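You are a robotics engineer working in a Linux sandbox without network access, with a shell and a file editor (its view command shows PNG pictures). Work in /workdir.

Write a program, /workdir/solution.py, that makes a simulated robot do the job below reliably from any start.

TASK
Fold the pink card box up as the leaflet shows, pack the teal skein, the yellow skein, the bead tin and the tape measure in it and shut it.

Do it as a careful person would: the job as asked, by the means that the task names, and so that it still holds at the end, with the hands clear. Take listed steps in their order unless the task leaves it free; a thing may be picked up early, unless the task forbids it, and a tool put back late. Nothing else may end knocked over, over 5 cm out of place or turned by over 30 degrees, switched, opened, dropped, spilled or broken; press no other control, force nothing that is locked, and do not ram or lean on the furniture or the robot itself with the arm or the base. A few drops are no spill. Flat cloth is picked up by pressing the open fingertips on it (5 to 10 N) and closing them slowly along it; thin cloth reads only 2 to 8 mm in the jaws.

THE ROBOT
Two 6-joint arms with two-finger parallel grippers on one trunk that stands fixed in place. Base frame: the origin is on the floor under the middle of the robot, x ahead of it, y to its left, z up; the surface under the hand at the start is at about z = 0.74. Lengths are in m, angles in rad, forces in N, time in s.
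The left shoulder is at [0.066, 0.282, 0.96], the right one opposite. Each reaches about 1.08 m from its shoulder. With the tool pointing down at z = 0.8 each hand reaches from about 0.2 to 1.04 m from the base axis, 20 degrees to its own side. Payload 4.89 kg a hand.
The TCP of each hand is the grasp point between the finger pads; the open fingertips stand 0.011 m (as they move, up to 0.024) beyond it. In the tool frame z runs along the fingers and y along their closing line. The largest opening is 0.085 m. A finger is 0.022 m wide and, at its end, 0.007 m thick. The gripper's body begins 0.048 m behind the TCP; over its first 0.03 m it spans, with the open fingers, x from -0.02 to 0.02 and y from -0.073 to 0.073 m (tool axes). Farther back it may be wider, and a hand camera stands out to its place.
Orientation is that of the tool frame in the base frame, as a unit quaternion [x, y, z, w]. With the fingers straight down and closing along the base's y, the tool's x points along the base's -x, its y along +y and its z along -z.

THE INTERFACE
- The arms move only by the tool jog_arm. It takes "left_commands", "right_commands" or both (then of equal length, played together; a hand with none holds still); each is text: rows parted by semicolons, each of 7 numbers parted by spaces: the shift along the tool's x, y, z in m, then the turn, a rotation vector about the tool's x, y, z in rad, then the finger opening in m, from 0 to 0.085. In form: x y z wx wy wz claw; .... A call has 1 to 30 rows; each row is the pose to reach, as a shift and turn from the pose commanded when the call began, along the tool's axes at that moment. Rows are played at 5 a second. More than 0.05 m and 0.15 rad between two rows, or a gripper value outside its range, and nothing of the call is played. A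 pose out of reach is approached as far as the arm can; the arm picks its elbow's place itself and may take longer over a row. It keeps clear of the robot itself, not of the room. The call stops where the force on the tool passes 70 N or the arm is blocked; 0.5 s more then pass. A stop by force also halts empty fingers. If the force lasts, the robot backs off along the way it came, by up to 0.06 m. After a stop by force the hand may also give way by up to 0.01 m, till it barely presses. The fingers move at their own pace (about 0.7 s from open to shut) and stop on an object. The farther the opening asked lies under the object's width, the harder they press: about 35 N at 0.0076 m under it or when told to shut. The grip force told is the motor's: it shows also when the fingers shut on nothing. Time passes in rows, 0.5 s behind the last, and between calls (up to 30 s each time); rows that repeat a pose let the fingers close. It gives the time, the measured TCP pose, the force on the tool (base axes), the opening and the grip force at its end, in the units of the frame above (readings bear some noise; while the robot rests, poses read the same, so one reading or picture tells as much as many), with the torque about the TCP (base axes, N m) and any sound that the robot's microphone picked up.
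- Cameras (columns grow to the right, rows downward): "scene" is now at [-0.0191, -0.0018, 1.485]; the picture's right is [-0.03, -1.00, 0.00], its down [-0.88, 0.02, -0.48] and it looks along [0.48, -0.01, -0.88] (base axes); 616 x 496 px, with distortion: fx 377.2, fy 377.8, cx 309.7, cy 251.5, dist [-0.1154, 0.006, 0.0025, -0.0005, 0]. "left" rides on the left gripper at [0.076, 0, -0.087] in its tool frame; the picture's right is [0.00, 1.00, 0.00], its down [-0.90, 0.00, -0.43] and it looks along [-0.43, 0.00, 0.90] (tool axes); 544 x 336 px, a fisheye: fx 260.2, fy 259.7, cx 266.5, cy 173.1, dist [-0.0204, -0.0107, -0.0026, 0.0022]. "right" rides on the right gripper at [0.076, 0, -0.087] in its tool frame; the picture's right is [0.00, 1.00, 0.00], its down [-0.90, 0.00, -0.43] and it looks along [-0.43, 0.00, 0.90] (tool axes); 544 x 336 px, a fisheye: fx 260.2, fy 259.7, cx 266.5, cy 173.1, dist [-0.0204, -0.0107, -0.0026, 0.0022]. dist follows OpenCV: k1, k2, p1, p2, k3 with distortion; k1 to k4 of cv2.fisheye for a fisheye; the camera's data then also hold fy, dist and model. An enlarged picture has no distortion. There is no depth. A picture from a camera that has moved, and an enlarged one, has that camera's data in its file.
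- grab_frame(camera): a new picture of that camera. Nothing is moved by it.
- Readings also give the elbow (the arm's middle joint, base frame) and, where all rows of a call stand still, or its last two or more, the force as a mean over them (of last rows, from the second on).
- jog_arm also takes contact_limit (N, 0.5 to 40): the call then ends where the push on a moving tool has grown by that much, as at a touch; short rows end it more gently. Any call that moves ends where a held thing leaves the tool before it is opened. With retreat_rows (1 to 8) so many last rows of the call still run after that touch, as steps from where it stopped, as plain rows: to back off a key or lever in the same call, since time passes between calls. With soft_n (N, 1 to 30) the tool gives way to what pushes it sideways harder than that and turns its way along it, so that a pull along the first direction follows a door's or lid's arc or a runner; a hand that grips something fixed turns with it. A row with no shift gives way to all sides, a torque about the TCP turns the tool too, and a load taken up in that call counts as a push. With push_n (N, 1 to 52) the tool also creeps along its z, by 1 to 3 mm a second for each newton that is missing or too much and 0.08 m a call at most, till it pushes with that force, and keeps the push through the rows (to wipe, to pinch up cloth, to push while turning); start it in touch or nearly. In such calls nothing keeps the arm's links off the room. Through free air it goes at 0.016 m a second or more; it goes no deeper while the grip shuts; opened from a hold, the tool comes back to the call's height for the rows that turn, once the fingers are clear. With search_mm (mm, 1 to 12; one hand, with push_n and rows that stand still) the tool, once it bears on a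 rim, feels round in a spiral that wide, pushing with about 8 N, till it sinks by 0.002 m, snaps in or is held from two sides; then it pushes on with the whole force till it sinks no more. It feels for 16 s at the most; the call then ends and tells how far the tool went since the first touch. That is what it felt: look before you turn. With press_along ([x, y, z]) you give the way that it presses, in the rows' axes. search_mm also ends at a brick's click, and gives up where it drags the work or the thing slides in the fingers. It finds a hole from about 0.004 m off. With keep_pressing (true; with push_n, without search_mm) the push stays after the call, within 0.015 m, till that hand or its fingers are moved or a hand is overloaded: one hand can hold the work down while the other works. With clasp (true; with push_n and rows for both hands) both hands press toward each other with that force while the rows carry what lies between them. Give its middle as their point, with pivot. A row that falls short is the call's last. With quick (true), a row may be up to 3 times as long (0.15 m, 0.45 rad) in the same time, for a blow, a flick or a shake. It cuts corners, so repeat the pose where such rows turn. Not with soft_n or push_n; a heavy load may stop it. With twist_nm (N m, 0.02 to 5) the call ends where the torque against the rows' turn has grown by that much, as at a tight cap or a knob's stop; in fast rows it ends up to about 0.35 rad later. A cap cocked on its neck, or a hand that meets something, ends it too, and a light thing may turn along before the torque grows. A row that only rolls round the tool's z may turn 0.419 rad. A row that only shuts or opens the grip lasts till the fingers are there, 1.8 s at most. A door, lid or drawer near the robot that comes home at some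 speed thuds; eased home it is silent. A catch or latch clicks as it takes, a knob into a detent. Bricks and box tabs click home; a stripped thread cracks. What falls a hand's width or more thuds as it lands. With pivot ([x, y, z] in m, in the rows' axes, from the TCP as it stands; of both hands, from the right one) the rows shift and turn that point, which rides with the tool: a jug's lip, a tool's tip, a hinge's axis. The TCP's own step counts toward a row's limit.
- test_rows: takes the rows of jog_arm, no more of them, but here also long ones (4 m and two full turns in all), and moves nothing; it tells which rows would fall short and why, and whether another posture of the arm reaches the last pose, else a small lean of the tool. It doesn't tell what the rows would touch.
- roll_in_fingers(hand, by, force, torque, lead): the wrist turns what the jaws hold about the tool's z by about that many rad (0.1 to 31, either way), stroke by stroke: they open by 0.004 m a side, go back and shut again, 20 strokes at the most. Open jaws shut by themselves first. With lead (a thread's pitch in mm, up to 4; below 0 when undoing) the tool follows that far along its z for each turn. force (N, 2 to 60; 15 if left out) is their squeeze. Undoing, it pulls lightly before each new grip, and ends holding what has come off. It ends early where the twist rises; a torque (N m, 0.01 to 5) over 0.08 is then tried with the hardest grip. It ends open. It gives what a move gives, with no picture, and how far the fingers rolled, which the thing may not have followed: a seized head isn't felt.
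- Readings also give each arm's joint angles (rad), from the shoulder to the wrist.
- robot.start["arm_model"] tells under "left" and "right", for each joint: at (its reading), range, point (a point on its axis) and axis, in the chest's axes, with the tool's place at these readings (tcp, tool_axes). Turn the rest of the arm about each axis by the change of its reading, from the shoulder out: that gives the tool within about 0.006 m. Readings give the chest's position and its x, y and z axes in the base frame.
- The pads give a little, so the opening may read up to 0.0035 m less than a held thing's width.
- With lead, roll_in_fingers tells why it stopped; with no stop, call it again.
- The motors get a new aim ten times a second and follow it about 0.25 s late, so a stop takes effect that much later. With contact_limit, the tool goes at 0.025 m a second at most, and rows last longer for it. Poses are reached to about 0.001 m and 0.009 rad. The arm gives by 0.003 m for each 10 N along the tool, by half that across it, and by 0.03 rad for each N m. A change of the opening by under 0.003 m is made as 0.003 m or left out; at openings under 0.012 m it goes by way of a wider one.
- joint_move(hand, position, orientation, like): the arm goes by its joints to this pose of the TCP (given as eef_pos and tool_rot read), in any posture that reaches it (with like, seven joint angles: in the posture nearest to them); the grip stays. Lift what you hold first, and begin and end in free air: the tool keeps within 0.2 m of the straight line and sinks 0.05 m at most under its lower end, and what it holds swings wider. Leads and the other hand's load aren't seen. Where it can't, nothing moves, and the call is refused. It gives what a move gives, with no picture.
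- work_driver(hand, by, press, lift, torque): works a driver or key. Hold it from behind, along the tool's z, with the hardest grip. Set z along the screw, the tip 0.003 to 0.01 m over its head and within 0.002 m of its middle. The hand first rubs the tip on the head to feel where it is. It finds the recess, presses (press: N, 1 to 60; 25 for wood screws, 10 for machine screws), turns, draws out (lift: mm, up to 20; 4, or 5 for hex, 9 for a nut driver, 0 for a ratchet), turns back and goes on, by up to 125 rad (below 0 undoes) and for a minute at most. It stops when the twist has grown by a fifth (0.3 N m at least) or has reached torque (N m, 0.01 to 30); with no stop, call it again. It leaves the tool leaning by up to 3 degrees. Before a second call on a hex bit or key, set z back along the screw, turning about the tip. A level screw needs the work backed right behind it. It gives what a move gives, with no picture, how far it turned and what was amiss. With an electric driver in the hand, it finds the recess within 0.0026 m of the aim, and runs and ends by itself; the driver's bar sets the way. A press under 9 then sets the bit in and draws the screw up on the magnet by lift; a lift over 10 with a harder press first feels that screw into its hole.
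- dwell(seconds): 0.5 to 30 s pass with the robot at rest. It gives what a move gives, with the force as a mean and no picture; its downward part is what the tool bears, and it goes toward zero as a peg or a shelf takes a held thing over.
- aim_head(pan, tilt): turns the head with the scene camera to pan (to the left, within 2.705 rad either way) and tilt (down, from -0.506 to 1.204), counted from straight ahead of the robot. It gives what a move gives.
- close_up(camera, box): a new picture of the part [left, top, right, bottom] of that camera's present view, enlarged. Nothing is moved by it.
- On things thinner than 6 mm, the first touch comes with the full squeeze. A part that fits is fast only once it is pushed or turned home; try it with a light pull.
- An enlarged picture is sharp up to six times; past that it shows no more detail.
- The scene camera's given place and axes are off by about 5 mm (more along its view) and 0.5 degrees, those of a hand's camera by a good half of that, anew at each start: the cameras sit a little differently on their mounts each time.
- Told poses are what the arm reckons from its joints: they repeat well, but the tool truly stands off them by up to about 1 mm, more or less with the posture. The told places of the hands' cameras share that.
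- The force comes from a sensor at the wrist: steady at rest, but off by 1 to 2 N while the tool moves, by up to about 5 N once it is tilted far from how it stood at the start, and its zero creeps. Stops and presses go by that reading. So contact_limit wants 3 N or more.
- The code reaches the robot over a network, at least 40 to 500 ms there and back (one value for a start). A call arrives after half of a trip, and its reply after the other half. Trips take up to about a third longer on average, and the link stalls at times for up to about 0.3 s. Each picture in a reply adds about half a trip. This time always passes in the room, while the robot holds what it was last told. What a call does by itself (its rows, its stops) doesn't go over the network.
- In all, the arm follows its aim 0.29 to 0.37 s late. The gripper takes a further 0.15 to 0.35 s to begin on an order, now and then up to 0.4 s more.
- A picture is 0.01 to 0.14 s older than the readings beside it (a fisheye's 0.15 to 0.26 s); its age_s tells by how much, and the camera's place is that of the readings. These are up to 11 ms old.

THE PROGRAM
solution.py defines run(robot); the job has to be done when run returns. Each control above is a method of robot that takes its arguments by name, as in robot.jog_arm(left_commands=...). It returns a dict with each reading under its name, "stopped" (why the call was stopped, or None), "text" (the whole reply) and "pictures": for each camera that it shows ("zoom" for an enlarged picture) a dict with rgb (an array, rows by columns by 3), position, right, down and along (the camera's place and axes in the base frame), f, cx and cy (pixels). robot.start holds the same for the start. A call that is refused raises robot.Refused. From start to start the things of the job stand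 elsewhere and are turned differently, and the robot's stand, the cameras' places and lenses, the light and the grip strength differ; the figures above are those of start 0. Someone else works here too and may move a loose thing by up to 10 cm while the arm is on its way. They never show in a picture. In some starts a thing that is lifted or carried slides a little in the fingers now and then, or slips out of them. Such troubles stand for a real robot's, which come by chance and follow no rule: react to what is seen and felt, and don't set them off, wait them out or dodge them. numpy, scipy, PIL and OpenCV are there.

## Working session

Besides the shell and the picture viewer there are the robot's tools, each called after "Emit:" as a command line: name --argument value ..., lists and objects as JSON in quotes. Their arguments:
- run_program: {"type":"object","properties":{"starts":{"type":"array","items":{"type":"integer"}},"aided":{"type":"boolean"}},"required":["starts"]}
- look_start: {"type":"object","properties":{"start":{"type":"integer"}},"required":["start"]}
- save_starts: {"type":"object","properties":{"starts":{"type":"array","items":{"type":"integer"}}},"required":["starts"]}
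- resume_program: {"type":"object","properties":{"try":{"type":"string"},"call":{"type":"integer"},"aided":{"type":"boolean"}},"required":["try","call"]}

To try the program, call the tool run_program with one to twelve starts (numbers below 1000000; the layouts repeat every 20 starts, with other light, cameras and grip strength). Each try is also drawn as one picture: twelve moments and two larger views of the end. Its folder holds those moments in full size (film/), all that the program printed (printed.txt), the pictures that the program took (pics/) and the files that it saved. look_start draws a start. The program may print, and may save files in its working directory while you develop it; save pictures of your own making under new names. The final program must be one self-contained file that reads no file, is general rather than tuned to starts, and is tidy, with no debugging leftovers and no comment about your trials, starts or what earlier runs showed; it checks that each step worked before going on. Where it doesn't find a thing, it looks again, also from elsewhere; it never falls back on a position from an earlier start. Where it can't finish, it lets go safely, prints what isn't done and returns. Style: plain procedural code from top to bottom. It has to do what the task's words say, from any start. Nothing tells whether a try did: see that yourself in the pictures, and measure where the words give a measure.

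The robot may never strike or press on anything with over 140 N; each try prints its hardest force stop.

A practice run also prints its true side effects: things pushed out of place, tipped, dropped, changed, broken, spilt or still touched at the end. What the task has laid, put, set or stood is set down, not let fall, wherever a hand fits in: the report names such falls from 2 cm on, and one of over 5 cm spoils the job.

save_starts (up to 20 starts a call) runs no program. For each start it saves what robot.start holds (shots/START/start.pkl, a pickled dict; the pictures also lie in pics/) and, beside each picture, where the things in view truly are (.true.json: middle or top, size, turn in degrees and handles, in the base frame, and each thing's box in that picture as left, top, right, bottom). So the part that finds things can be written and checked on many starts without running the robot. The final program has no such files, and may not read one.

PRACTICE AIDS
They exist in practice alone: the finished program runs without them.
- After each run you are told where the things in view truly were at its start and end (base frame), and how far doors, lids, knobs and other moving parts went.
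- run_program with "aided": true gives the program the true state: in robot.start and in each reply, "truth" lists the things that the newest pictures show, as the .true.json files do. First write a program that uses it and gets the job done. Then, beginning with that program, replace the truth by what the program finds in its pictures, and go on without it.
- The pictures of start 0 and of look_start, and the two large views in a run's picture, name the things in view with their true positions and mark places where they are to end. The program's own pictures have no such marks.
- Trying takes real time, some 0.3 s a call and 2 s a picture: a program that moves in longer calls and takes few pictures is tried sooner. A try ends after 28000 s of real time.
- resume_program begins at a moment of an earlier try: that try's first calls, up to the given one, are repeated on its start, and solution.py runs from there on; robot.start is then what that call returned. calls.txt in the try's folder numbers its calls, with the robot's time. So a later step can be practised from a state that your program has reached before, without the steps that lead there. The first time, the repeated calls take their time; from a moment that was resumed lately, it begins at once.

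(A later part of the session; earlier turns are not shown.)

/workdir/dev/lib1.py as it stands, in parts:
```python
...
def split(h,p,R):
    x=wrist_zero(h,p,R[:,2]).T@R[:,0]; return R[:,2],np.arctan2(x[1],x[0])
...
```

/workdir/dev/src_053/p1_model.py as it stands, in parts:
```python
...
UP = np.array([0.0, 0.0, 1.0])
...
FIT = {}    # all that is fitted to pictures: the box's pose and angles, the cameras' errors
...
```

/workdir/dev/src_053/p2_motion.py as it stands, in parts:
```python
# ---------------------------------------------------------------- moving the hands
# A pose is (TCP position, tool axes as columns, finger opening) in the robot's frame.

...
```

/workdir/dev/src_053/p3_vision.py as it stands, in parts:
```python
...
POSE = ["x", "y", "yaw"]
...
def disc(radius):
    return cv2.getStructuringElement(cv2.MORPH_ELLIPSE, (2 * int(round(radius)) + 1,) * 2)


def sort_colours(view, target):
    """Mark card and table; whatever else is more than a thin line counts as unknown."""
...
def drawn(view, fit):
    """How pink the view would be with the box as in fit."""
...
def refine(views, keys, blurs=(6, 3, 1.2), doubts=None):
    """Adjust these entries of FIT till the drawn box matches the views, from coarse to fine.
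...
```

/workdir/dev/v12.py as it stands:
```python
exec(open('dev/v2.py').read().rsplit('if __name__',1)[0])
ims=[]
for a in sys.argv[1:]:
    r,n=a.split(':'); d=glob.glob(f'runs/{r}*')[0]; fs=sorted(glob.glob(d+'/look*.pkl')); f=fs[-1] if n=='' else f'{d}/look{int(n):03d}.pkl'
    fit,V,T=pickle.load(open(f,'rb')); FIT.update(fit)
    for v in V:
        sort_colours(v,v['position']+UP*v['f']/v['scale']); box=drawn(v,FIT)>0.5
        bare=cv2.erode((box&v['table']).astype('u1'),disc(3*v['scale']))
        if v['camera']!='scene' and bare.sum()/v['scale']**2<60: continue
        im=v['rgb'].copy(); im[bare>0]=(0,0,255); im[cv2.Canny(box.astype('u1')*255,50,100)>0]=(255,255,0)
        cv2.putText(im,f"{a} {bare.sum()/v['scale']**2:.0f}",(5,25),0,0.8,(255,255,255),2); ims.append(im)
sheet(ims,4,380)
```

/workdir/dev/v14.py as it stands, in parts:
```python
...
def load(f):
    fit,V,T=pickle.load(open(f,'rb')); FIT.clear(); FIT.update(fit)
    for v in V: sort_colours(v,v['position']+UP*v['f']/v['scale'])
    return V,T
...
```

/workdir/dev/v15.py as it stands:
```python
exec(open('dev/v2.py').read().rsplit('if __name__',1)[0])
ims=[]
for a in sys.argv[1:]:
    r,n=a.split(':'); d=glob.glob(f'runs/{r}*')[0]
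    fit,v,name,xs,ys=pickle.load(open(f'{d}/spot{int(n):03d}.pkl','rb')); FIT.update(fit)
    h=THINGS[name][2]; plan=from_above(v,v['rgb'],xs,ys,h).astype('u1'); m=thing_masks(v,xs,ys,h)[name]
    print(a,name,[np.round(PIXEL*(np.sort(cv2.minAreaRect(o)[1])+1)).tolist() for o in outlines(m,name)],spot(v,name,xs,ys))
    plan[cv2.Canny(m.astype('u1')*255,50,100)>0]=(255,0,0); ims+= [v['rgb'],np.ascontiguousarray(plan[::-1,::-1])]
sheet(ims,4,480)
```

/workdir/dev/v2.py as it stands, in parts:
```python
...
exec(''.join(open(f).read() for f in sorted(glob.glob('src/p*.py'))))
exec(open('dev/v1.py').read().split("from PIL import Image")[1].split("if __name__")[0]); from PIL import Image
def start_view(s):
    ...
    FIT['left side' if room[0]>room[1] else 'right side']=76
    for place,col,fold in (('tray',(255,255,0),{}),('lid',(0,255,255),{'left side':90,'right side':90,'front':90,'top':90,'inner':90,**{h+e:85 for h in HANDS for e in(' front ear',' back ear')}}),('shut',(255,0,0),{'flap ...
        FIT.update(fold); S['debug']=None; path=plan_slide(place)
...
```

Emit:
run_program --starts '[66,70,62,61,68]' --aided true

```text
start 66: the program ran to its end; ended at 879 s after 359 calls; force stops 0; side effects: none; picture: runs/054_start66/film.png
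truly, at the start (base frame, m): pink card box middle [0.526, 0.064, 0.741], turned -97.0 degrees; skein middle [0.577, 0.389, 0.757], turned -176.0 degrees; pink card box inside top [0.528, 0.064, 0.743], turned -97.0 degrees; skein middle [0.576, 0.309, 0.757], turned 175.0 degrees; bead tin middle [0.589, -0.173, 0.756], turned -42.0 degrees; tape measure middle [0.527, -0.229, 0.754], turned -20.0 degrees; notions board middle [0.557, -0.201, 0.743], turned -50.0 degrees; skein board middle [0.577, 0.349, 0.743], turned 179.0 degrees; pink card box left back ear middle [0.623, 0.159, 0.741], turned to 0.0 degrees (shut 90.0, open 0.0); pink card box right side middle [0.513, -0.041, 0.741], turned to -0.0 degrees (shut 90.0, open 0.0); pink card box right back ear middle [0.598, -0.051, 0.741], turned to 0.0 degrees (shut 90.0, open 0.0); pink card box left side middle [0.539, 0.169, 0.741], turned to -0.0 degrees (shut 90.0, open 0.0); pink card box left lid wing middle [0.705, 0.138, 0.741], turned to 0.0 degrees (shut 90.0, open 0.0); pink card box right front ear middle [0.426, -0.03, 0.741], turned to -0.0 degrees (shut 90.0, open 0.0); pink card box right lid wing middle [0.682, -0.05, 0.741], turned to 0.0 degrees (shut 90.0, open 0.0); pink card box left front ear middle [0.452, 0.18, 0.741], turned to -0.0 degrees (shut 90.0, open 0.0)
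truly, at the end (base frame, m): pink card box middle [0.463, 0.048, 0.741], turned -90.0 degrees; skein middle [0.469, -0.004, 0.754], turned -178.0 degrees; pink card box inside top [0.464, 0.048, 0.743], turned -90.0 degrees; skein middle [0.47, 0.101, 0.754], turned 178.0 degrees; bead tin middle [0.496, 0.048, 0.753], turned -61.0 degrees; tape measure middle [0.444, 0.046, 0.751], turned -45.0 degrees; pink card box left lid wing middle [0.468, 0.124, 0.772], turned to 93.0 degrees (shut 90.0, open 0.0); pink card box left side middle [0.463, 0.129, 0.766], turned to 89.5 degrees (shut 90.0, open 0.0); skein board middle [0.577, 0.349, 0.743], turned 179.0 degrees; notions board middle [0.557, -0.201, 0.743], turned -50.0 degrees; pink card box left back ear middle [0.522, 0.102, 0.766], turned to 89.4 degrees (shut 90.0, open 0.0); pink card box left front ear middle [0.405, 0.101, 0.766], turned to 89.6 degrees (shut 90.0, open 0.0); pink card box lid middle [0.47, 0.047, 0.789], turned to 93.0 degrees (shut 90.0, open 0.0); pink card box wall top middle [0.404, 0.048, 0.79], turned to 88.0 degrees (shut 90.0, open 0.0); pink card box lid flap middle [0.412, 0.048, 0.769], turned to 86.6 degrees (shut 90.0, open 0.0); pink card box inner wall middle [0.408, 0.048, 0.766], turned to 91.1 degrees (shut 90.0, open 0.0)
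truly, parts that move: pink card box left back ear turns from 90 (shut) to 0 (open) degrees: 0 at the start, -3.4 to 138.8 on the way, 89.4 at the end; pink card box right side turns from 90 (shut) to 0 (open) degrees: -0 at the start, -0 to 135.4 on the way, 89.5 at the end; pink card box right back ear turns from 90 (shut) to 0 (open) degrees: 0 at the start, -2.1 to 139.6 on the way, 89.4 at the end; pink card box left side turns from 90 (shut) to 0 (open) degrees: -0 at the start, -0 to 136.2 on the way, 89.5 at the end; pink card box left lid wing turns from 90 (shut) to 0 (open) degrees: 0 at the start, 0 to 159.8 on the way, 93 at the end; pink card box right front ear turns from 90 (shut) to 0 (open) degrees: -0 at the start, -2.1 to 140.8 on the way, 89.6 at the end; pink card box right lid wing turns from 90 (shut) to 0 (open) degrees: 0 at the start, 0 to 161.9 on the way, 94.4 at the end; pink card box left front ear turns from 90 (shut) to 0 (open) degrees: -0 at the start, -3.5 to 137.7 on the way, 89.6 at the end
[0]0     25 survey (526.1 64.1 -96.8) err(0.1 0.1 0.2) z 739.9 edge 300
[1]25 [2]44 [3]63 [4]84 [5]105 [6]124 [7]142     164 ['heard: click, click']
[8]172 [9]202 [10]220 [11]238 [12]256 [13]275 [14]294 [15]313 [16]332

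start 70: the program ran to its end; ended at 964 s after 398 calls; force stops 0; side effects: none; picture: runs/054_start70/film.png
truly, at the start (base frame, m): pink card box middle [0.696, 0.009, 0.741], turned -83.0 degrees; skein middle [0.803, 0.32, 0.757], turned 126.0 degrees; pink card box inside top [0.698, 0.01, 0.743], turned -83.0 degrees; skein middle [0.734, 0.278, 0.757], turned 117.0 degrees; bead tin middle [0.621, -0.368, 0.756], turned 146.0 degrees; tape measure middle [0.675, -0.305, 0.754], turned 168.0 degrees; notions board middle [0.65, -0.337, 0.743], turned 138.0 degrees; skein board middle [0.769, 0.299, 0.743], turned 121.0 degrees; pink card box right front ear middle [0.622, -0.106, 0.741], turned to -0.0 degrees (shut 90.0, open 0.0); pink card box right side middle [0.709, -0.096, 0.741], turned to -0.0 degrees (shut 90.0, open 0.0); pink card box left side middle [0.683, 0.114, 0.741], turned to -0.0 degrees (shut 90.0, open 0.0); pink card box right back ear middle [0.793, -0.085, 0.741], turned to 0.0 degrees (shut 90.0, open 0.0); pink card box left front ear middle [0.596, 0.103, 0.741], turned to -0.0 degrees (shut 90.0, open 0.0); pink card box left back ear middle [0.767, 0.125, 0.741], turned to 0.0 degrees (shut 90.0, open 0.0); pink card box front wall middle [0.611, -0.001, 0.741], turned to -0.0 degrees (shut 90.0, open 0.0); pink card box wall top middle [0.584, -0.005, 0.741], turned to -0.0 degrees (shut 90.0, open 0.0)
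truly, at the end (base frame, m): pink card box middle [0.571, -0.089, 0.741], turned -91.0 degrees; skein middle [0.577, -0.142, 0.754], turned 180.0 degrees; pink card box inside top [0.573, -0.089, 0.743], turned -91.0 degrees; skein middle [0.578, -0.036, 0.754], turned 178.0 degrees; bead tin middle [0.604, -0.089, 0.753], turned 164.0 degrees; tape measure middle [0.549, -0.087, 0.751], turned 137.0 degrees; pink card box right front ear middle [0.512, -0.141, 0.766], turned to 89.6 degrees (shut 90.0, open 0.0); pink card box right side middle [0.57, -0.171, 0.766], turned to 89.1 degrees (shut 90.0, open 0.0); pink card box wall top middle [0.512, -0.088, 0.79], turned to 86.7 degrees (shut 90.0, open 0.0); pink card box right lid wing middle [0.701, -0.166, 0.824], turned to 94.0 degrees (shut 90.0, open 0.0); pink card box front wall middle [0.509, -0.088, 0.766], turned to 89.4 degrees (shut 90.0, open 0.0); pink card box inner wall middle [0.516, -0.088, 0.766], turned to 92.4 degrees (shut 90.0, open 0.0); pink card box right back ear middle [0.631, -0.145, 0.766], turned to 84.7 degrees (shut 90.0, open 0.0); notions board middle [0.65, -0.337, 0.743], turned 138.0 degrees; pink card box lid flap middle [0.751, -0.091, 0.866], turned to 55.6 degrees (shut 90.0, open 0.0); pink card box left front ear middle [0.513, -0.035, 0.766], turned to 89.6 degrees (shut 90.0, open 0.0)
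truly, parts that move: pink card box right front ear turns from 90 (shut) to 0 (open) degrees: -0 at the start, -1.5 to 139.6 on the way, 89.6 at the end; pink card box right side turns from 90 (shut) to 0 (open) degrees: -0 at the start, -0 to 135.1 on the way, 89.1 at the end; pink card box left side turns from 90 (shut) to 0 (open) degrees: -0 at the start, -0 to 135.4 on the way, 89.1 at the end; pink card box right back ear turns from 90 (shut) to 0 (open) degrees: 0 at the start, -1.5 to 140 on the way, 84.7 at the end; pink card box left front ear turns from 90 (shut) to 0 (open) degrees: -0 at the start, -2.1 to 140.2 on the way, 89.6 at the end; pink card box left back ear turns from 90 (shut) to 0 (open) degrees: 0 at the start, -2.1 to 141 on the way, 84.6 at the end; pink card box front wall turns from 90 (shut) to 0 (open) degrees: -0 at the start, -0 to 90.5 on the way, 89.4 at the end; pink card box wall top turns from 90 (shut) to 0 (open) degrees: -0 at the start, -0.1 to 88.4 on the way, 86.7 at the end
[0]0     25 survey (695.5 8.6 -83.1) err(-0.5 -0.4 -0.1) z 739.7 edge 500
[1]25 [2]43 [3]61 [4]81 [5]102 [6]121 [7]139     160 ['heard: click, click']
[8]168 [9]198 [10]216 [11]234 [12]264 [13]284 [14]303 [15]322 [16]341 While shutting the lid: the box does not look as it should
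While shutting the lid: the box does not look as it should
While shutting the lid: the box does not look as it should
While shutting the lid: the box does not look as it should
While shutting the lid: the box does not look as it should
Not done: shutting the lid

start 62: the program ran to its end; ended at 914 s after 384 calls; force stops 0; side effects: none; picture: runs/054_start62/film.png
truly, at the start (base frame, m): pink card box middle [0.706, -0.011, 0.741], turned -79.0 degrees; skein middle [0.733, 0.285, 0.757], turned 102.0 degrees; pink card box inside top [0.708, -0.011, 0.743], turned -79.0 degrees; skein middle [0.654, 0.275, 0.757], turned 93.0 degrees; bead tin middle [0.735, -0.301, 0.756], turned -68.0 degrees; tape measure middle [0.655, -0.323, 0.754], turned -46.0 degrees; notions board middle [0.694, -0.311, 0.743], turned -76.0 degrees; skein board middle [0.694, 0.28, 0.743], turned 97.0 degrees; pink card box right front ear middle [0.64, -0.131, 0.741], turned to -0.0 degrees (shut 90.0, open 0.0); pink card box right side middle [0.726, -0.115, 0.741], turned to -0.0 degrees (shut 90.0, open 0.0); pink card box left side middle [0.686, 0.093, 0.741], turned to -0.0 degrees (shut 90.0, open 0.0); pink card box right back ear middle [0.809, -0.099, 0.741], turned to 0.0 degrees (shut 90.0, open 0.0); pink card box left back ear middle [0.77, 0.109, 0.741], turned to 0.0 degrees (shut 90.0, open 0.0); pink card box left front ear middle [0.6, 0.077, 0.741], turned to -0.0 degrees (shut 90.0, open 0.0); pink card box left lid wing middle [0.854, 0.114, 0.741], turned to 0.0 degrees (shut 90.0, open 0.0); pink card box right lid wing middle [0.89, -0.072, 0.741], turned to 0.0 degrees (shut 90.0, open 0.0)
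truly, at the end (base frame, m): pink card box middle [0.567, -0.079, 0.741], turned -90.0 degrees; skein middle [0.573, -0.134, 0.754], turned -180.0 degrees; pink card box inside top [0.569, -0.079, 0.743], turned -90.0 degrees; skein middle [0.575, -0.028, 0.754], turned 177.0 degrees; bead tin middle [0.6, -0.08, 0.753], turned -67.0 degrees; tape measure middle [0.548, -0.082, 0.751], turned -47.0 degrees; pink card box right lid wing middle [0.57, -0.155, 0.769], turned to 93.1 degrees (shut 90.0, open 0.0); pink card box right side middle [0.566, -0.161, 0.766], turned to 89.5 degrees (shut 90.0, open 0.0); pink card box right front ear middle [0.508, -0.131, 0.766], turned to 89.6 degrees (shut 90.0, open 0.0); pink card box wall top middle [0.509, -0.079, 0.79], turned to 86.2 degrees (shut 90.0, open 0.0); pink card box lid middle [0.572, -0.079, 0.787], turned to 92.9 degrees (shut 90.0, open 0.0); pink card box front wall middle [0.505, -0.079, 0.766], turned to 89.4 degrees (shut 90.0, open 0.0); pink card box inner wall middle [0.512, -0.079, 0.766], turned to 93.2 degrees (shut 90.0, open 0.0); pink card box lid flap middle [0.516, -0.079, 0.765], turned to 86.9 degrees (shut 90.0, open 0.0); pink card box right back ear middle [0.625, -0.134, 0.766], turned to 89.6 degrees (shut 90.0, open 0.0); skein board middle [0.694, 0.28, 0.743], turned 97.0 degrees
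truly, parts that move: pink card box right front ear turns from 90 (shut) to 0 (open) degrees: -0 at the start, -2 to 139.5 on the way, 89.6 at the end; pink card box right side turns from 90 (shut) to 0 (open) degrees: -0 at the start, -0 to 135.3 on the way, 89.5 at the end; pink card box left side turns from 90 (shut) to 0 (open) degrees: -0 at the start, -0 to 136.3 on the way, 89.5 at the end; pink card box right back ear turns from 90 (shut) to 0 (open) degrees: 0 at the start, -2 to 140.2 on the way, 89.6 at the end; pink card box left back ear turns from 90 (shut) to 0 (open) degrees: 0 at the start, -3.7 to 139.5 on the way, 89.6 at the end; pink card box left front ear turns from 90 (shut) to 0 (open) degrees: -0 at the start, -3.8 to 138.2 on the way, 89.6 at the end; pink card box left lid wing turns from 90 (shut) to 0 (open) degrees: 0 at the start, 0 to 161.7 on the way, 94.2 at the end; pink card box right lid wing turns from 90 (shut) to 0 (open) degrees: 0 at the start, 0 to 161.1 on the way, 93.1 at the end
[0]0     25 survey (705.1 -11.4 -79.3) err(-0.9 -0.4 -0.3) z 739.6 edge 500
[1]25 [2]44 [3]75 [4]96 [5]116 [6]135 [7]153     176 ['heard: click, click']
[8]184 [9]214 [10]232 [11]250 [12]280 [13]300 [14]319 [15]338 [16]357

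start 61: the program ran to its end; ended at 903 s after 387 calls; force stops 0; side effects: none; picture: runs/054_start61/film.png
truly, at the start (base frame, m): pink card box middle [0.369, 0.051, 0.741], turned -70.0 degrees; skein middle [0.352, 0.456, 0.757], turned -167.0 degrees; pink card box inside top [0.37, 0.051, 0.743], turned -70.0 degrees; skein middle [0.363, 0.377, 0.757], turned -176.0 degrees; bead tin middle [0.383, -0.306, 0.756], turned -147.0 degrees; tape measure middle [0.346, -0.232, 0.754], turned -125.0 degrees; pink card box right back ear middle [0.485, -0.018, 0.741], turned to 0.0 degrees (shut 90.0, open 0.0); pink card box right lid wing middle [0.56, 0.021, 0.741], turned to 0.0 degrees (shut 90.0, open 0.0); skein board middle [0.358, 0.416, 0.743], turned -172.0 degrees; pink card box left lid wing middle [0.494, 0.198, 0.741], turned to 0.0 degrees (shut 90.0, open 0.0); pink card box right side middle [0.406, -0.048, 0.741], turned to -0.0 degrees (shut 90.0, open 0.0); box leaflet middle [0.826, -0.038, 0.873], turned -79.0 degrees; pink card box lid middle [0.525, 0.109, 0.741], turned to -0.0 degrees (shut 90.0, open 0.0); pink card box back wall middle [0.449, 0.081, 0.741], turned to -0.0 degrees (shut 90.0, open 0.0); pink card box left back ear middle [0.412, 0.179, 0.741], turned to 0.0 degrees (shut 90.0, open 0.0); pink card box lid flap middle [0.596, 0.135, 0.741], turned to 0.0 degrees (shut 90.0, open 0.0)
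truly, at the end (base frame, m): pink card box middle [0.375, -0.002, 0.741], turned -90.0 degrees; skein middle [0.384, -0.054, 0.754], turned -177.0 degrees; pink card box inside top [0.377, -0.002, 0.743], turned -90.0 degrees; skein middle [0.383, 0.05, 0.754], turned 177.0 degrees; tape measure middle [0.353, -0.004, 0.751], turned -135.0 degrees; notions board middle [0.365, -0.268, 0.743], turned -155.0 degrees; skein board middle [0.358, 0.416, 0.743], turned -172.0 degrees; pink card box right lid wing middle [0.379, -0.078, 0.769], turned to 94.7 degrees (shut 90.0, open 0.0); pink card box right side middle [0.376, -0.084, 0.766], turned to 89.5 degrees (shut 90.0, open 0.0); pink card box left lid wing middle [0.378, 0.074, 0.769], turned to 93.1 degrees (shut 90.0, open 0.0); pink card box left side middle [0.375, 0.079, 0.766], turned to 89.5 degrees (shut 90.0, open 0.0); pink card box right back ear middle [0.434, -0.057, 0.766], turned to 89.6 degrees (shut 90.0, open 0.0); pink card box left back ear middle [0.433, 0.053, 0.766], turned to 89.6 degrees (shut 90.0, open 0.0); pink card box lid middle [0.38, -0.002, 0.787], turned to 92.9 degrees (shut 90.0, open 0.0); pink card box right front ear middle [0.317, -0.055, 0.766], turned to 89.6 degrees (shut 90.0, open 0.0); pink card box left front ear middle [0.316, 0.05, 0.766], turned to 89.6 degrees (shut 90.0, open 0.0)
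truly, parts that move: pink card box right back ear turns from 90 (shut) to 0 (open) degrees: 0 at the start, -2.5 to 141.8 on the way, 89.6 at the end; pink card box right lid wing turns from 90 (shut) to 0 (open) degrees: 0 at the start, 0 to 162.5 on the way, 94.7 at the end; pink card box left lid wing turns from 90 (shut) to 0 (open) degrees: 0 at the start, 0 to 162.6 on the way, 93.1 at the end; pink card box right side turns from 90 (shut) to 0 (open) degrees: -0 at the start, -0 to 135.6 on the way, 89.5 at the end; pink card box lid turns from 90 (shut) to 0 (open) degrees: -0 at the start, -0 to 92.9 on the way, 92.9 at the end; pink card box back wall turns from 90 (shut) to 0 (open) degrees: -0 at the start, -0.2 to 90.5 on the way, 90 at the end; pink card box left back ear turns from 90 (shut) to 0 (open) degrees: 0 at the start, -5.5 to 139.4 on the way, 89.6 at the end; pink card box lid flap turns from 90 (shut) to 0 (open) degrees: 0 at the start, 0 to 106.2 on the way, 87.2 at the end
[0]0     25 survey (367.6 50.4 -69.5) err(-1.4 -0.6 0.5) z 739.3 edge 200
[1]25 [2]44 [3]75 [4]96 [5]117 [6]136 [7]154     178 ['heard: click, click']
[8]186 [9]216 [10]234 [11]252 [12]270 [13]290 [14]309 While packing the bead tin: a finger came down on something beside the bead tin
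[15]341 [16]360

start 68: the program ran to its end; ended at 909 s after 396 calls; force stops 0; side effects: none; picture: runs/054_start68/film.png
truly, at the start (base frame, m): pink card box middle [0.573, -0.075, 0.741], turned 73.0 degrees; skein middle [0.53, 0.285, 0.757], turned -118.0 degrees; pink card box inside top [0.571, -0.075, 0.743], turned 73.0 degrees; skein middle [0.596, 0.241, 0.757], turned -127.0 degrees; bead tin middle [0.389, -0.358, 0.756], turned 118.0 degrees; tape measure middle [0.467, -0.328, 0.754], turned 140.0 degrees; notions board middle [0.429, -0.344, 0.743], turned 110.0 degrees; pink card box left front ear middle [0.627, -0.201, 0.741], turned to -0.0 degrees (shut 90.0, open 0.0); pink card box left side middle [0.543, -0.176, 0.741], turned to -0.0 degrees (shut 90.0, open 0.0); skein board middle [0.563, 0.263, 0.743], turned -123.0 degrees; pink card box right back ear middle [0.521, 0.05, 0.741], turned to 0.0 degrees (shut 90.0, open 0.0); pink card box left back ear middle [0.461, -0.152, 0.741], turned to 0.0 degrees (shut 90.0, open 0.0); pink card box right lid wing middle [0.438, 0.064, 0.741], turned to 0.0 degrees (shut 90.0, open 0.0); pink card box right side middle [0.603, 0.026, 0.741], turned to -0.0 degrees (shut 90.0, open 0.0); pink card box front wall middle [0.655, -0.1, 0.741], turned to -0.0 degrees (shut 90.0, open 0.0); pink card box wall top middle [0.681, -0.107, 0.741], turned to -0.0 degrees (shut 90.0, open 0.0)
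truly, at the end (base frame, m): pink card box middle [0.523, -0.027, 0.741], turned -91.0 degrees; skein middle [0.532, -0.08, 0.754], turned -180.0 degrees; pink card box inside top [0.525, -0.027, 0.743], turned -91.0 degrees; skein middle [0.533, 0.026, 0.754], turned 178.0 degrees; bead tin middle [0.558, -0.027, 0.753], turned 131.0 degrees; tape measure middle [0.502, -0.024, 0.751], turned 133.0 degrees; notions board middle [0.429, -0.344, 0.743], turned 110.0 degrees; skein board middle [0.563, 0.263, 0.743], turned -123.0 degrees; pink card box right side middle [0.522, -0.108, 0.766], turned to 89.5 degrees (shut 90.0, open 0.0); pink card box right lid wing middle [0.525, -0.102, 0.769], turned to 93.9 degrees (shut 90.0, open 0.0); pink card box right front ear middle [0.464, -0.078, 0.766], turned to 89.6 degrees (shut 90.0, open 0.0); pink card box wall top middle [0.465, -0.026, 0.79], turned to 88.0 degrees (shut 90.0, open 0.0); pink card box right back ear middle [0.581, -0.082, 0.766], turned to 89.6 degrees (shut 90.0, open 0.0); pink card box left side middle [0.525, 0.055, 0.766], turned to 89.5 degrees (shut 90.0, open 0.0); pink card box lid middle [0.529, -0.027, 0.787], turned to 93.2 degrees (shut 90.0, open 0.0); pink card box left lid wing middle [0.528, 0.047, 0.769], turned to 100.7 degrees (shut 90.0, open 0.0)
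truly, parts that move: pink card box left front ear turns from 90 (shut) to 0 (open) degrees: -0 at the start, -2.5 to 138.7 on the way, 89.6 at the end; pink card box left side turns from 90 (shut) to 0 (open) degrees: -0 at the start, -0 to 135.7 on the way, 89.5 at the end; pink card box right back ear turns from 90 (shut) to 0 (open) degrees: 0 at the start, -2.6 to 139.6 on the way, 89.6 at the end; pink card box left back ear turns from 90 (shut) to 0 (open) degrees: 0 at the start, -2.5 to 141.4 on the way, 89.6 at the end; pink card box right lid wing turns from 90 (shut) to 0 (open) degrees: 0 at the start, 0 to 161.4 on the way, 93.9 at the end; pink card box right side turns from 90 (shut) to 0 (open) degrees: -0 at the start, -0 to 135.7 on the way, 89.5 at the end; pink card box front wall turns from 90 (shut) to 0 (open) degrees: -0 at the start, -0 to 90.5 on the way, 89.4 at the end; pink card box wall top turns from 90 (shut) to 0 (open) degrees: -0 at the start, -0.6 to 89.6 on the way, 88 at the end
[0]0     25 survey (572.2 -75.4 73.4) err(-0.8 -0.4 0.4) z 739.2 edge 305
[1]25 [2]44 [3]79 [4]100 [5]121 [6]140 [7]158 While locking the front wall: the tabs did not click into their slots
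    198 ['heard: click, click']
[8]206 [9]238 [10]256 [11]274 [12]292 [13]312 [14]331 [15]350 [16]369
```

```bash
cd /workdir; for s in 70 66 62 61 68; do echo == $s; grep "look(" runs/054_start$s/trace.txt | grep -v " back [0-3][ /]" | grep " back " | sed -E 's/ front [^ ]+ top [^ ]+ inner [^ ]+//; s/ ls .* lw / lw /; s/ rs .* rw / rw /' | head -9; done; python3 dev/v12.py $(ls runs/054_start70/look*.pkl | tail -9 | head -1 | sed 's/.*look0*\([0-9]*\).pkl/054_start70:\1/') 054_start70:264
```

```text
== 70
264 look(5.5) (571.2 -90.9 -90.4) err(0.2 -0.9 0.6) back 49/-0 lid -2/5 flap 57/56 lw 108/95 rw 95/94
277 look(0.0) (571.5 -90.7 -90.5) err(0.5 -0.7 0.5) back 49/38 flap 57/56 lw 108/95 rw 95/94
296 look(0.0) (571.2 -92.5 -90.4) err(0.2 -0.5 0.6) back 49/38 flap 57/56 lw 108/95 rw 95/94
315 look(0.0) (571.5 -89.2 -91.0) err(0.5 -0.2 0.0) back 49/37 flap 57/56 lw 108/95 rw 95/94
334 look(0.0) (571.5 -89.1 -91.0) err(0.5 -0.1 0.0) back 49/37 flap 57/56 lw 108/95 rw 95/94
347 look(473.6) (572.3 -89.6 -90.4) err(1.3 -0.6 0.6) back 49/37 flap 57/56 lw 108/95 rw 95/94
353 look(0.0) (571.4 -89.4 -90.7) err(0.4 -0.4 0.3) back 49/37 flap 57/56 lw 108/95 rw 95/94
359 look(449.4) (572.3 -89.5 -90.5) err(1.3 -0.5 0.5) back 49/37 flap 57/56 lw 108/95 rw 95/94
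365 look(0.0) (571.5 -89.5 -90.7) err(0.5 -0.5 0.3) back 49/37 flap 57/56 lw 108/95 rw 95/94
== 66
256 look(0.0) (465.9 45.9 -90.0) err(0.9 -1.1 0.0) back 34/-0 lid 8/12 flap 57/57 lw 94/93 rw 93/94
268 look(0.0) (466.0 46.4 -90.2) err(1.0 -0.6 -0.2) back 34/31 lid 8/12 flap 57/57 lw 94/93 rw 93/94
287 look(0.0) (465.8 44.2 -90.1) err(0.8 0.2 -0.1) back 34/31 lid 8/12 flap 57/57 lw 94/93 rw 93/94
306 look(0.0) (465.7 48.0 -90.3) err(0.7 -0.0 -0.3) back 34/31 lid 8/12 flap 57/57 lw 94/93 rw 93/94
325 look(0.0) (465.9 48.0 -90.3) err(0.9 0.0 -0.3) back 34/31 lid 8/12 flap 57/57 lw 94/93 rw 93/94
338 look(0.0) (465.8 47.8 -90.1) err(0.8 -0.2 -0.1) back 34/31 lid 8/12 flap 57/57 lw 94/93 rw 93/94
356 look(0.0) (463.7 46.8 -90.3) err(0.7 -1.2 -0.3) back 87/87 lid 92/93 flap 57/87 lw 94/93 rw 93/94
== 62
280 look(0.0) (568.9 -79.5 -90.6) err(-0.1 -0.5 0.4) back 39/-0 lid 6/8 flap 55/54 lw 94/94 rw 94/93
293 look(0.0) (569.0 -79.2 -90.8) err(0.0 -0.2 0.2) back 39/37 lid 6/8 flap 55/54 lw 94/94 rw 94/93
312 look(0.0) (569.0 -82.7 -90.8) err(0.0 -0.7 0.2) back 39/37 lid 6/8 flap 55/54 lw 94/94 rw 94/93
331 look(0.0) (569.2 -79.7 -90.5) err(0.2 -0.7 -0.5) back 39/37 lid 6/8 flap 55/54 lw 94/94 rw 94/93
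350 look(0.0) (568.9 -79.8 -90.5) err(-0.1 -0.8 -0.5) back 39/37 lid 6/8 flap 55/54 lw 94/94 rw 94/93
363 look(0.0) (569.4 -80.1 -90.4) err(0.4 -1.1 -0.4) back 39/37 lid 6/8 flap 55/54 lw 94/94 rw 94/93
381 look(0.0) (570.9 -78.6 -90.7) err(3.9 0.4 -0.7) back 94/90 lid 97/93 flap 55/87 lw 94/94 rw 94/93
== 61
270 look(0.0) (376.8 -2.9 -89.7) err(-0.2 -0.9 0.3) back 39/-0 lid 4/6 flap 58/57 lw 94/93 rw 95/95
283 look(0.0) (376.6 -2.5 -89.9) err(-0.4 -0.5 0.1) back 39/38 lid 4/6 flap 58/57 lw 94/93 rw 95/95
302 look(0.0) (376.3 -5.1 -89.8) err(-0.7 -0.1 0.2) back 39/38 lid 4/6 flap 58/57 lw 94/93 rw 95/95
322 look(0.0) (377.0 -3.1 -89.9) err(-0.0 -0.1 0.1) back 39/38 lid 4/6 flap 58/57 lw 94/93 rw 95/95
334 look(0.0) (376.2 -2.6 -90.2) err(-0.8 0.4 -0.2) back 39/38 lid 4/6 flap 58/57 lw 94/93 rw 95/95
353 look(0.0) (376.7 -3.0 -89.9) err(-0.3 -0.0 0.1) back 39/38 lid 4/6 flap 58/57 lw 94/93 rw 95/95
366 look(0.0) (377.0 -3.6 -89.7) err(0.0 -0.6 0.3) back 39/38 lid 4/6 flap 58/57 lw 94/93 rw 95/95
384 look(5.0) (374.8 -3.7 -89.6) err(-0.2 -1.7 0.4) back 89/90 lid 85/93 flap 58/87 lw 94/93 rw 95/95
== 68
292 look(0.0) (526.2 -27.6 -91.0) err(-0.8 -0.6 -0.0) back 37/-0 lid 8/5 flap 55/57 lw 102/101 rw 95/94
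305 look(0.0) (526.9 -27.3 -91.1) err(-0.1 -0.3 -0.1) back 37/38 lid 8/5 flap 55/57 lw 102/101 rw 95/94
324 look(0.0) (527.2 -30.9 -91.1) err(0.2 0.1 -0.1) back 37/38 lid 8/5 flap 55/57 lw 102/101 rw 95/94
343 look(0.0) (526.9 -27.1 -91.2) err(-0.1 -0.1 -0.2) back 37/38 lid 8/5 flap 55/57 lw 102/101 rw 95/94
362 look(0.0) (527.2 -27.0 -91.0) err(0.2 0.0 -0.0) back 37/38 lid 8/5 flap 55/57 lw 102/101 rw 95/94
375 look(0.0) (527.6 -27.5 -91.0) err(0.6 -0.5 0.0) back 37/38 lid 8/5 flap 55/57 lw 102/101 rw 95/94
393 look(0.0) (522.7 -26.4 -91.5) err(-0.3 0.6 -0.5) back 89/90 lid 89/93 flap 55/87 lw 102/101 rw 95/94
```

View /workdir/dev/m0.png

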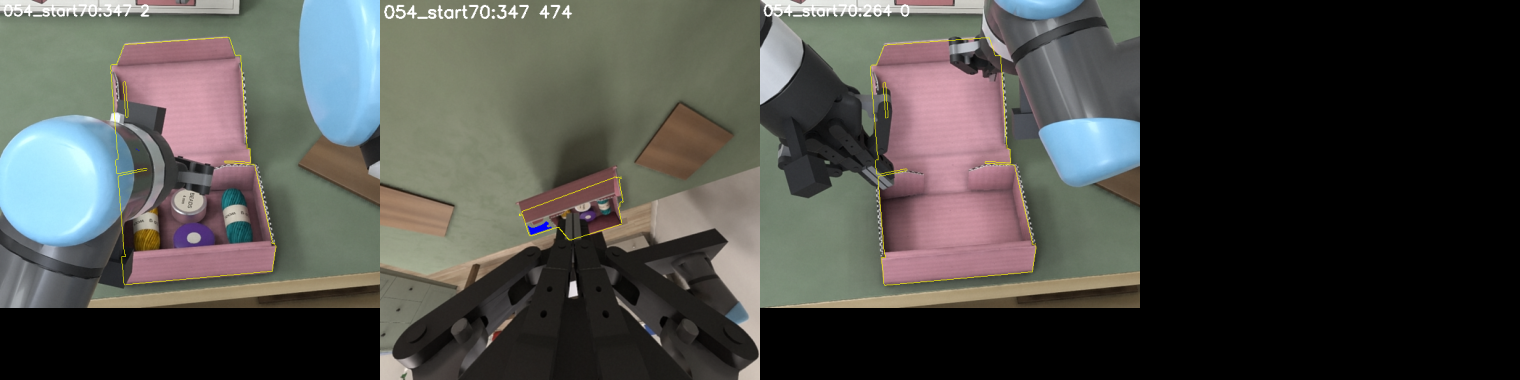

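```bash
cd /workdir; cat > dev/v16.py <<'E'
# replay the looks after the lock in sequence with all springy panels loose
exec(open('dev/v2.py').read().rsplit('if __name__',1)[0])
from multiprocessing import Pool
N={'back':'back wall','lid':'lid','flap':'lid flap','left wing':'left lid wing','right wing':'right lid wing'}
def area(V): return max(cv2.erode(((drawn(v,FIT)>0.5)&v['table']).astype('u1'),disc(3*v['scale'])).sum()/v['scale']**2 for v in V)
def job(d):
    cv2.setNumThreads(1); out=[]; carry={}; prev={}
    for f in sorted(glob.glob(d+'/look*.pkl')):
        fit,V,T=pickle.load(open(f,'rb'))
        if fit['front']!=89.7 or fit['back']==0 or fit['lid']>60: continue
        for v in V: sort_colours(v,v['position']+UP*v['f']/v['scale'])
        FIT.update(fit); a0=area(V); FIT.update(carry)
        loose=MODE
        t=time.time(); refine(V,POSE+loose,(6,2.5,1.2),dict.fromkeys(loose,2.5)); carry={p:FIT[p] for p in loose}
        b=T.get('pink card box'); e=f"e({FIT['x']-1000*b['centre'][0]:.1f},{FIT['y']-1000*b['centre'][1]:.1f})" if b else ''
        out.append(f"{f[-7:-4]}:{a0:.0f}>{area(V):.0f} {FIT['back']:.0f},{FIT['lid']:.0f},{FIT['flap']:.0f}{e}")
    tr=[round(T[N[p]]['now']) for p in ('back','lid','flap') if N[p] in T]
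    return d[5:]+f" {tr} "+' | '.join(out[:7])+f" w {FIT['left wing']:.0f} {FIT['right wing']:.0f} t{time.time()-t:.1f}"
MODE=sys.argv[1].replace('_',' ').split(',')
with Pool(8) as P:
    for l in P.imap(job,[d for p in sys.argv[2:] for d in sorted(glob.glob(f'runs/{p}*'))]): print(l)
E
nproc; OMP_NUM_THREADS=1 timeout 560 python3 dev/v16.py back,lid 054 043_start2 046_start5 2>&1 | cut -c1-260
```

```text
2
054_start61 [90, 93, 87] 270:0>0 40,3,58e(-0.2,-0.9) | 283:0>0 39,3,58e(-0.8,-0.5) | 302:0>0 38,3,58e(-1.0,-0.1) | 322:0>0 37,4,58e(-0.4,-0.1) | 334:0>0 39,2,58e(-1.0,0.3) | 353:0>0 40,2,58e(-0.6,-0.0) | 366:0>0 40,2,58e(-0.1,-0.5) w 94 95 t2.7
054_start62 [90, 93, 87] 280:0>0 41,4,55e(-0.2,-0.5) | 293:0>0 39,4,55e(-0.2,-0.2) | 312:0>0 39,4,55e(-0.4,-0.7) | 331:0>0 41,-0,55e(-0.6,-0.7) | 350:0>0 41,2,55e(-0.6,-0.8) | 363:0>0 41,3,55e(0.2,-1.0) w 94 94 t2.3
054_start66 [87, 93, 87] 256:0>0 33,9,57e(1.0,-1.0) | 268:0>0 32,10,57e(1.1,-0.6) | 287:0>0 31,10,57e(0.8,0.2) | 306:0>0 32,10,57e(0.8,0.0) | 325:0>0 31,11,57e(1.0,0.1) | 338:0>0 32,10,57e(1.0,-0.2) w 94 93 t2.8
054_start68 [90, 93, 87] 292:0>0 38,7,55e(-0.8,-0.6) | 305:0>0 39,6,55e(0.1,-0.4) | 324:0>0 39,5,55e(0.2,0.1) | 343:0>0 38,5,55e(-0.4,-0.1) | 362:0>0 40,4,55e(0.4,0.0) | 375:0>0 40,2,55e(-0.3,-0.5) w 102 95 t2.6
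054_start70 [37, 5, 56] 264:5>5 49,-2,57e(0.2,-0.8) | 277:0>0 43,-2,57e(-0.1,-0.9) | 296:0>0 41,-1,57e(-0.3,-0.7) | 315:0>0 41,-2,57e(-0.3,-0.2) | 334:0>0 42,-1,57e(-0.3,-0.2) | 347:474>2 42,-1,57e(0.1,-0.7) | 353:0>0 42,-2,57e(-0.1,-0.6) w 108 95 t2.5
043_start21 [87, 94, 86] 259:0>0 39,4,57e(0.1,0.3) | 273:0>0 39,5,57e(-0.0,0.3) | 291:0>0 38,4,57e(-0.2,-0.9) | 309:0>0 40,4,57e(-0.3,-0.5) | 327:0>0 38,2,57e(0.1,-0.6) | 338:0>0 40,3,57e(0.7,-1.2) w 95 94 t2.9
043_start22 [90, 93, 88] 273:0>0 41,4,57e(-0.3,-0.8) | 287:0>0 41,4,57e(-0.7,-0.6) | 305:0>0 40,3,57e(0.3,-0.4) | 323:0>0 42,3,57e(0.7,-0.4) | 341:0>0 42,3,57e(0.5,-0.3) | 352:0>0 42,2,57e(0.8,-1.1) w 95 93 t2.4
043_start23 [87, 92, 87] 275:0>0 38,6,56e(-0.5,-0.5) | 289:0>0 40,8,56e(-0.8,0.8) | 307:0>0 39,6,56e(-0.5,0.2) | 325:0>0 38,5,56e(-0.9,0.4) | 343:0>0 36,4,56e(-0.4,0.5) | 354:0>0 38,6,56e(-0.1,0.8) w 94 94 t3.0
043_start25 [87, 93, 86] 286:0>0 40,1,57e(-0.4,-0.7) | 299:0>0 40,1,57e(-0.6,-0.3) | 317:0>0 40,-0,57e(-0.7,-0.8) | 335:0>0 40,-1,57e(-0.3,-0.7) | 353:0>0 39,-1,57e(0.2,-0.7) | 364:0>0 41,-1,57e(0.1,-1.2) w 93 97 t2.2
043_start26 [90, 93, 87] 248:0>0 36,8,56e(0.3,-0.5) | 261:0>0 36,8,56e(-0.0,0.8) | 279:0>0 36,7,56e(0.3,-0.0) | 297:0>0 35,7,56e(0.4,-0.1) | 315:0>0 35,6,56e(0.8,-0.4) | 326:0>0 36,7,56e(0.6,-0.0) w 96 93 t2.6
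046_start51 [] 267:0>0 42,0,56 | 281:1>0 40,-0,56 | 299:0>0 38,0,56 | 317:0>0 41,2,56 | 335:0>0 40,1,56 | 346:2>0 39,0,56 w 114 97 t3.0
046_start52 [] 249:0>0 40,3,56 | 263:0>0 42,5,56 | 281:0>0 40,2,56 | 299:0>0 38,1,56 | 317:0>0 36,0,56 | 328:0>0 39,3,56 w 96 93 t2.3
046_start54 [] 260:0>0 38,6,58 | 274:0>0 38,6,58 | 292:0>0 37,7,58 | 310:0>0 38,6,58 | 328:0>0 38,6,58 | 339:0>0 38,6,58 w 94 96 t2.7
046_start56 [] 276:0>0 37,8,57 | 290:0>0 36,8,57 | 308:0>0 36,8,57 | 326:0>0 36,7,57 | 344:0>0 35,7,57 | 355:0>0 36,7,57 w 94 93 t2.1
046_start57 [] 274:0>0 35,9,57 | 287:0>0 35,9,57 | 305:0>0 33,8,57 | 326:0>0 35,9,57 | 344:0>0 36,8,57 | 355:0>0 37,6,57 w 94 94 t2.2
046_start58 [] 260:0>0 39,5,56 | 274:0>0 38,5,56 | 292:0>0 38,5,56 | 310:0>0 38,5,56 | 328:0>0 38,4,56 | 339:0>0 39,5,56 w 94 95 t0.7
046_start59 [] 294:0>0 36,7,54 | 307:0>0 38,8,54 | 325:0>0 37,5,54 | 343:0>0 37,5,54 | 361:0>0 36,4,54 | 372:0>0 39,3,54 w 93 94 t0.7
```

```bash
cd /workdir; sed -i 's/Pool(8)/Pool(2)/' dev/v16.py; OMP_NUM_THREADS=1 timeout 560 python3 dev/v16.py back,lid,flap,left_wing,right_wing 054 046_start51 046_start52 043_start25 2>&1 | cut -c1-260; echo; dev/tr 054_start68 158 206 200 | cut -c1-170
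```

```text
054_start61 [90, 93, 87] 270:0>0 39,4,57e(-0.3,-0.9) | 283:0>0 38,3,58e(-0.8,-0.5) | 302:0>0 38,3,58e(-1.0,-0.1) | 322:0>0 37,3,59e(-0.3,-0.1) | 334:0>0 39,2,58e(-1.0,0.4) | 353:0>0 40,2,58e(-0.6,0.1) | 366:0>0 40,3,58e(-0.1,-0.5) w 93 94 t0.9
054_start62 [90, 93, 87] 280:0>0 40,5,53e(-0.4,-0.3) | 293:0>0 38,5,54e(-0.2,-0.2) | 312:0>0 38,5,54e(-0.4,-0.7) | 331:0>0 39,4,54e(-0.4,-0.6) | 350:0>0 39,4,54e(-0.6,-0.6) | 363:0>0 39,5,54e(0.2,-0.9) w 96 93 t0.7
054_start66 [87, 93, 87] 256:0>0 33,9,57e(1.0,-1.0) | 268:0>0 32,9,58e(1.1,-0.6) | 287:0>0 32,9,58e(0.8,0.3) | 306:0>0 32,10,57e(0.7,0.0) | 325:0>0 31,9,58e(1.0,0.1) | 338:0>0 33,10,57e(1.0,-0.1) w 96 92 t1.0
054_start68 [90, 93, 87] 292:0>0 38,7,54e(-0.8,-0.6) | 305:0>0 38,5,49e(0.0,-0.3) | 324:0>0 39,3,44e(0.4,0.1) | 343:0>0 40,2,37e(-0.2,-0.0) | 362:0>0 41,0,29e(1.1,0.0) | 375:0>0 43,-1,24e(1.1,-0.5) w 101 94 t0.7
054_start70 [37, 5, 56] 264:5>0 46,0,54e(-0.0,-0.9) | 277:0>0 42,0,56e(-0.2,-0.8) | 296:0>0 40,1,56e(-0.4,-0.7) | 315:0>0 40,1,56e(-0.4,-0.2) | 334:0>0 39,2,56e(-0.3,-0.1) | 347:474>2 40,2,56e(0.1,-0.7) | 353:0>0 39,2,55e(-0.2,-0.6) w 94 94 t0.7
046_start51 [] 267:0>0 42,0,54 | 281:1>0 40,-0,54 | 299:0>0 39,-1,54 | 317:0>0 40,-0,54 | 335:0>0 40,1,53 | 346:2>0 39,0,54 w 95 94 t0.8
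046_start52 [] 249:0>0 40,3,55 | 263:0>0 41,5,55 | 281:0>0 40,3,54 | 299:0>0 38,2,54 | 317:0>0 37,2,54 | 328:0>0 39,4,54 w 100 93 t1.2
043_start25 [87, 93, 86] 286:0>0 40,1,55e(-0.4,-0.7) | 299:0>0 40,1,55e(-0.6,-0.3) | 317:0>0 39,1,54e(-0.6,-0.8) | 335:0>0 40,1,53e(-0.3,-0.6) | 353:0>0 38,1,53e(0.2,-0.7) | 364:0>0 38,3,53e(0.0,-1.1) w 94 94 t0.7

158 look(0) (527 -32 -90) err(-0 -0 -0) front 49/50 inner 85/82 ls 78/78 lfe 81/80 lbe 80/81 rs 78/78 rfe 81/80 rbe 78/80
159 approach l(-0 -83 104) F(-1 0 -1) w85|r(-0 33 105) F(-0 -0 -1) w0 g136  
162 look(0) (527 -32 -90) err(-0 -0 -0) front 50/50 inner 85/82 ls 77/78 lfe 81/80 lbe 80/81 rs 77/78 rfe 81/80 rbe 78/80
163 approach l(0 -82 56) F(-1 0 -1) w85|r(-0 32 12) F(0 0 0) w0 g138  
164 hold_down l(0 -83 56) F(-0 -0 0) w85|r(-0 32 7) F(2 -7 32) w0 g140  
165 hold_down l(0 -83 56) F(0 0 0) w85|r(-0 32 7) F(0 -1 32) w0 g140  
166 roll_inner_wall l(0 -33 67) F(-0 -3 1) w85|r(-0 32 7) F(0 -1 31) w0 g98  
167 roll_inner_wall l(0 -48 35) F(-3 3 18) w46|r(-0 32 7) F(0 -0 31) w0 g80  
168 roll_inner_wall l(0 -48 27) F(0 11 12) w44|r(-0 32 7) F(0 -1 32) w0 g77  
169 roll_inner_wall l(-0 -59 55) F(-0 -0 0) w85|r(-0 33 7) F(-0 0 32) w0 g117  
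170 let_go l(0 -83 80) F(-0 -0 -0) w85|r(0 45 24) F(-0 0 -1) w12 g154  
171 park l(0 -83 104) F(0 0 -0) w85|r(0 45 105) F(-0 0 -1) w12 g149  
172 park -|- g491  
173 park -|- g490  
174 park -|- g491  
176 look(0) (532 -29 -90) err(-1 -0 -0) front 48/50 inner 72/79 ls 79/80 lfe 82/80 lbe 80/81 rs 79/80 rfe 81/80 rbe 78/80
177 approach l(1 -80 110) F(-0 -0 -0) w83|r(-1 31 111) F(0 -0 -0) w0 g132  
178 approach l(1 -80 110) F(-0 0 -0) w83|r(-1 31 111) F(0 -0 -0) w0 g132  
181 look(0) (532 -29 -90) err(-1 -0 -0) front 50/50 inner 83/79 ls 79/80 lfe 82/80 lbe 80/81 rs 79/80 rfe 81/80 rbe 78/80
182 approach l(-0 -82 55) F(0 0 0) w83|r(0 33 13) F(-0 -0 0) w0 g139  
183 hold_down l(-0 -83 55) F(0 0 0) w83|r(-0 33 7) F(2 -6 31) w0 g141  
184 hold_down l(-0 -82 55) F(0 0 0) w83|r(-0 33 7) F(-1 -3 32) w0 g141  
185 roll_inner_wall l(0 -32 67) F(-0 -2 -2) w84|r(-0 33 7) F(-2 -2 32) w0 g98  
186 roll_inner_wall l(0 -47 31) F(-0 4 10) w29|r(-0 33 7) F(0 -0 32) w0 g81  
187 roll_inner_wall l(0 -49 26) F(-0 9 15) w25|r(-0 33 7) F(0 -0 32) w0 g79  
188 roll_inner_wall l(0 -52 23) F(0 3 9) w20|r(1 30 84) F(-0 0 -1) w0 g55  
189 roll_inner_wall l(0 -53 21) F(2 2 6) w20|r(130 32 87) F(-0 -0 -0) w0 g142  
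190 roll_inner_wall l(0 -53 21) F(2 1 5) w20|r(128 -12 81) F(-1 1 -0) w0 g119  
191 roll_inner_wall l(0 -53 21) F(1 1 5) w20|r(128 -56 78) F(-1 2 -0) w0 g106  
192 roll_inner_wall l(0 -53 21) F(2 1 5) w20|r(68 -57 64) F(-1 2 -1) w0 g46  
193 roll_inner_wall l(0 -53 19) F(1 0 1) w19|r(69 -55 56) F(-0 1 1) w0 g46 row 8 (left hand): the held thing left the tool; the comman 
194 roll_inner_wall l(0 -54 19) F(1 -0 0) w19|r(69 -54 52) F(-0 0 30) w0 g45  
195 wait l(0 -54 19) F(1 -0 0) w19|r(69 -54 52) F(-0 1 30) w0 g45  
196 roll_inner_wall l(0 -53 19) F(1 -0 1) w19|r(69 -56 55) F(-2 3 0) w0 g43  
197 roll_inner_wall l(-0 -58 13) F(1 -0 0) w10|r(69 -56 55) F(-1 2 1) w0 g45  
198 roll_inner_wall l(-0 -58 13) F(1 1 0) w10|r(69 -55 52) F(-0 -0 30) w0 g46  ['heard: click, click']
199 roll_inner_wall l(-0 -58 13) F(1 2 0) w10|r(69 -55 51) F(2 -3 47) w0 g46  
200 wait l(-0 -58 13) F(0 2 0) w10|r(69 -55 51) F(2 -3 47) w0 g46  
201 roll_inner_wall l(-0 -58 13) F(0 0 0) w10|r(129 -56 76) F(-2 2 -1) w0 g108  
202 roll_inner_wall l(-0 -58 14) F(0 -0 0) w30|r(128 -56 76) F(-2 2 -1) w0 g108  
203 rise l(-0 -58 105) F(0 -0 0) w30|r(128 -56 104) F(-1 2 -1) w0 g108  
206 look(0) (531 -29 -90) err(-1 -0 -0)
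```

```bash
cd /workdir; dev/tr 054_start61 309 330 200 | cut -c1-150; python3 - <<'E'
import pickle,glob
for f in sorted(glob.glob('/workdir/runs/054_start61/look*.pkl'))[-7:-2]:
    fit,V,T=pickle.load(open(f,'rb')); print(f[-7:-4],T['bead tin']['centre'],T['tape measure']['centre'])
E
python3 dev/v15.py 054_start61:311 054_start61:313 054_start61:315 054_start61:326
```

```text
309 spot left yellow skein ('(381 47)', '(-52 5)', 0)
310 park -|- g487  
311 spot scene bead tin ('(381 -305)', '(300 4)', 87)
312 over_thing -|r(300 3 90) F(-0 -0 -0) w85 g560  
313 spot right bead tin ('(381 -304)', '(299 4)', 90)
314 reach_for -|r(300 3 37) F(-0 -0 -1) w58 g565  
315 spot right bead tin None
316 pick_up -|r(300 4 26) F(-1 -0 -0) w58 g568 row 6 (right hand): the force on the tool changed by as muc 
317 let_go l(-293 93 359) F(-0 -1 -0) w62|r(299 3 64) F(-0 -0 -1) w70 g568  
318 park l(-293 93 359) F(-0 -0 0) w62|r(299 3 173) F(-0 -1 -1) w70 g543  
319 park -|- g488  
320 park -|- g491  
322 look(0) (377 -3 -89) err(-0 -0 0) rw 95/95
323 park -|- g490  
324 spot scene bead tin ('(381 -275)', '(272 4)', 83)
325 over_thing -|r(273 4 89) F(-0 -0 -0) w85 g531  
326 spot right bead tin ('(381 -274)', '(271 4)', -90)
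327 reach_for -|r(272 3 38) F(-0 -0 -0) w58 g540  
328 spot right bead tin ('(381 -274)', '(271 4)', -85)
329 pick_up -|r(271 4 6) F(-1 0 0) w58 g545 row 13 (right hand): the force on the tool changed by as mu 
330 pick_up -|r(271 3 12) F(-0 -1 -1) w41 g543  
283 [0.383, -0.306, 0.756] [0.346, -0.232, 0.754]
302 [0.383, -0.306, 0.756] [0.346, -0.232, 0.754]
322 [0.383, -0.275, 0.756] [0.346, -0.232, 0.754]
334 [0.411, -0.153, 0.787] [0.346, -0.232, 0.754]
353 [0.411, -0.003, 0.753] [0.355, -0.154, 0.787]
054_start61:311 bead tin [[42.0, 44.0]] (array([ 381.86688578, -305.42276089,  739.28331611]), np.float64(86.84783870001927))
054_start61:313 bead tin [[42.0, 44.0]] (array([ 381.35038413, -304.92276089,  739.28331611]), np.float64(90.0))
054_start61:315 bead tin [] None
054_start61:326 bead tin [[42.0, 44.0]] (array([ 381.31353135, -274.84488449,  739.28331611]), np.float64(-89.67672289140721))
```

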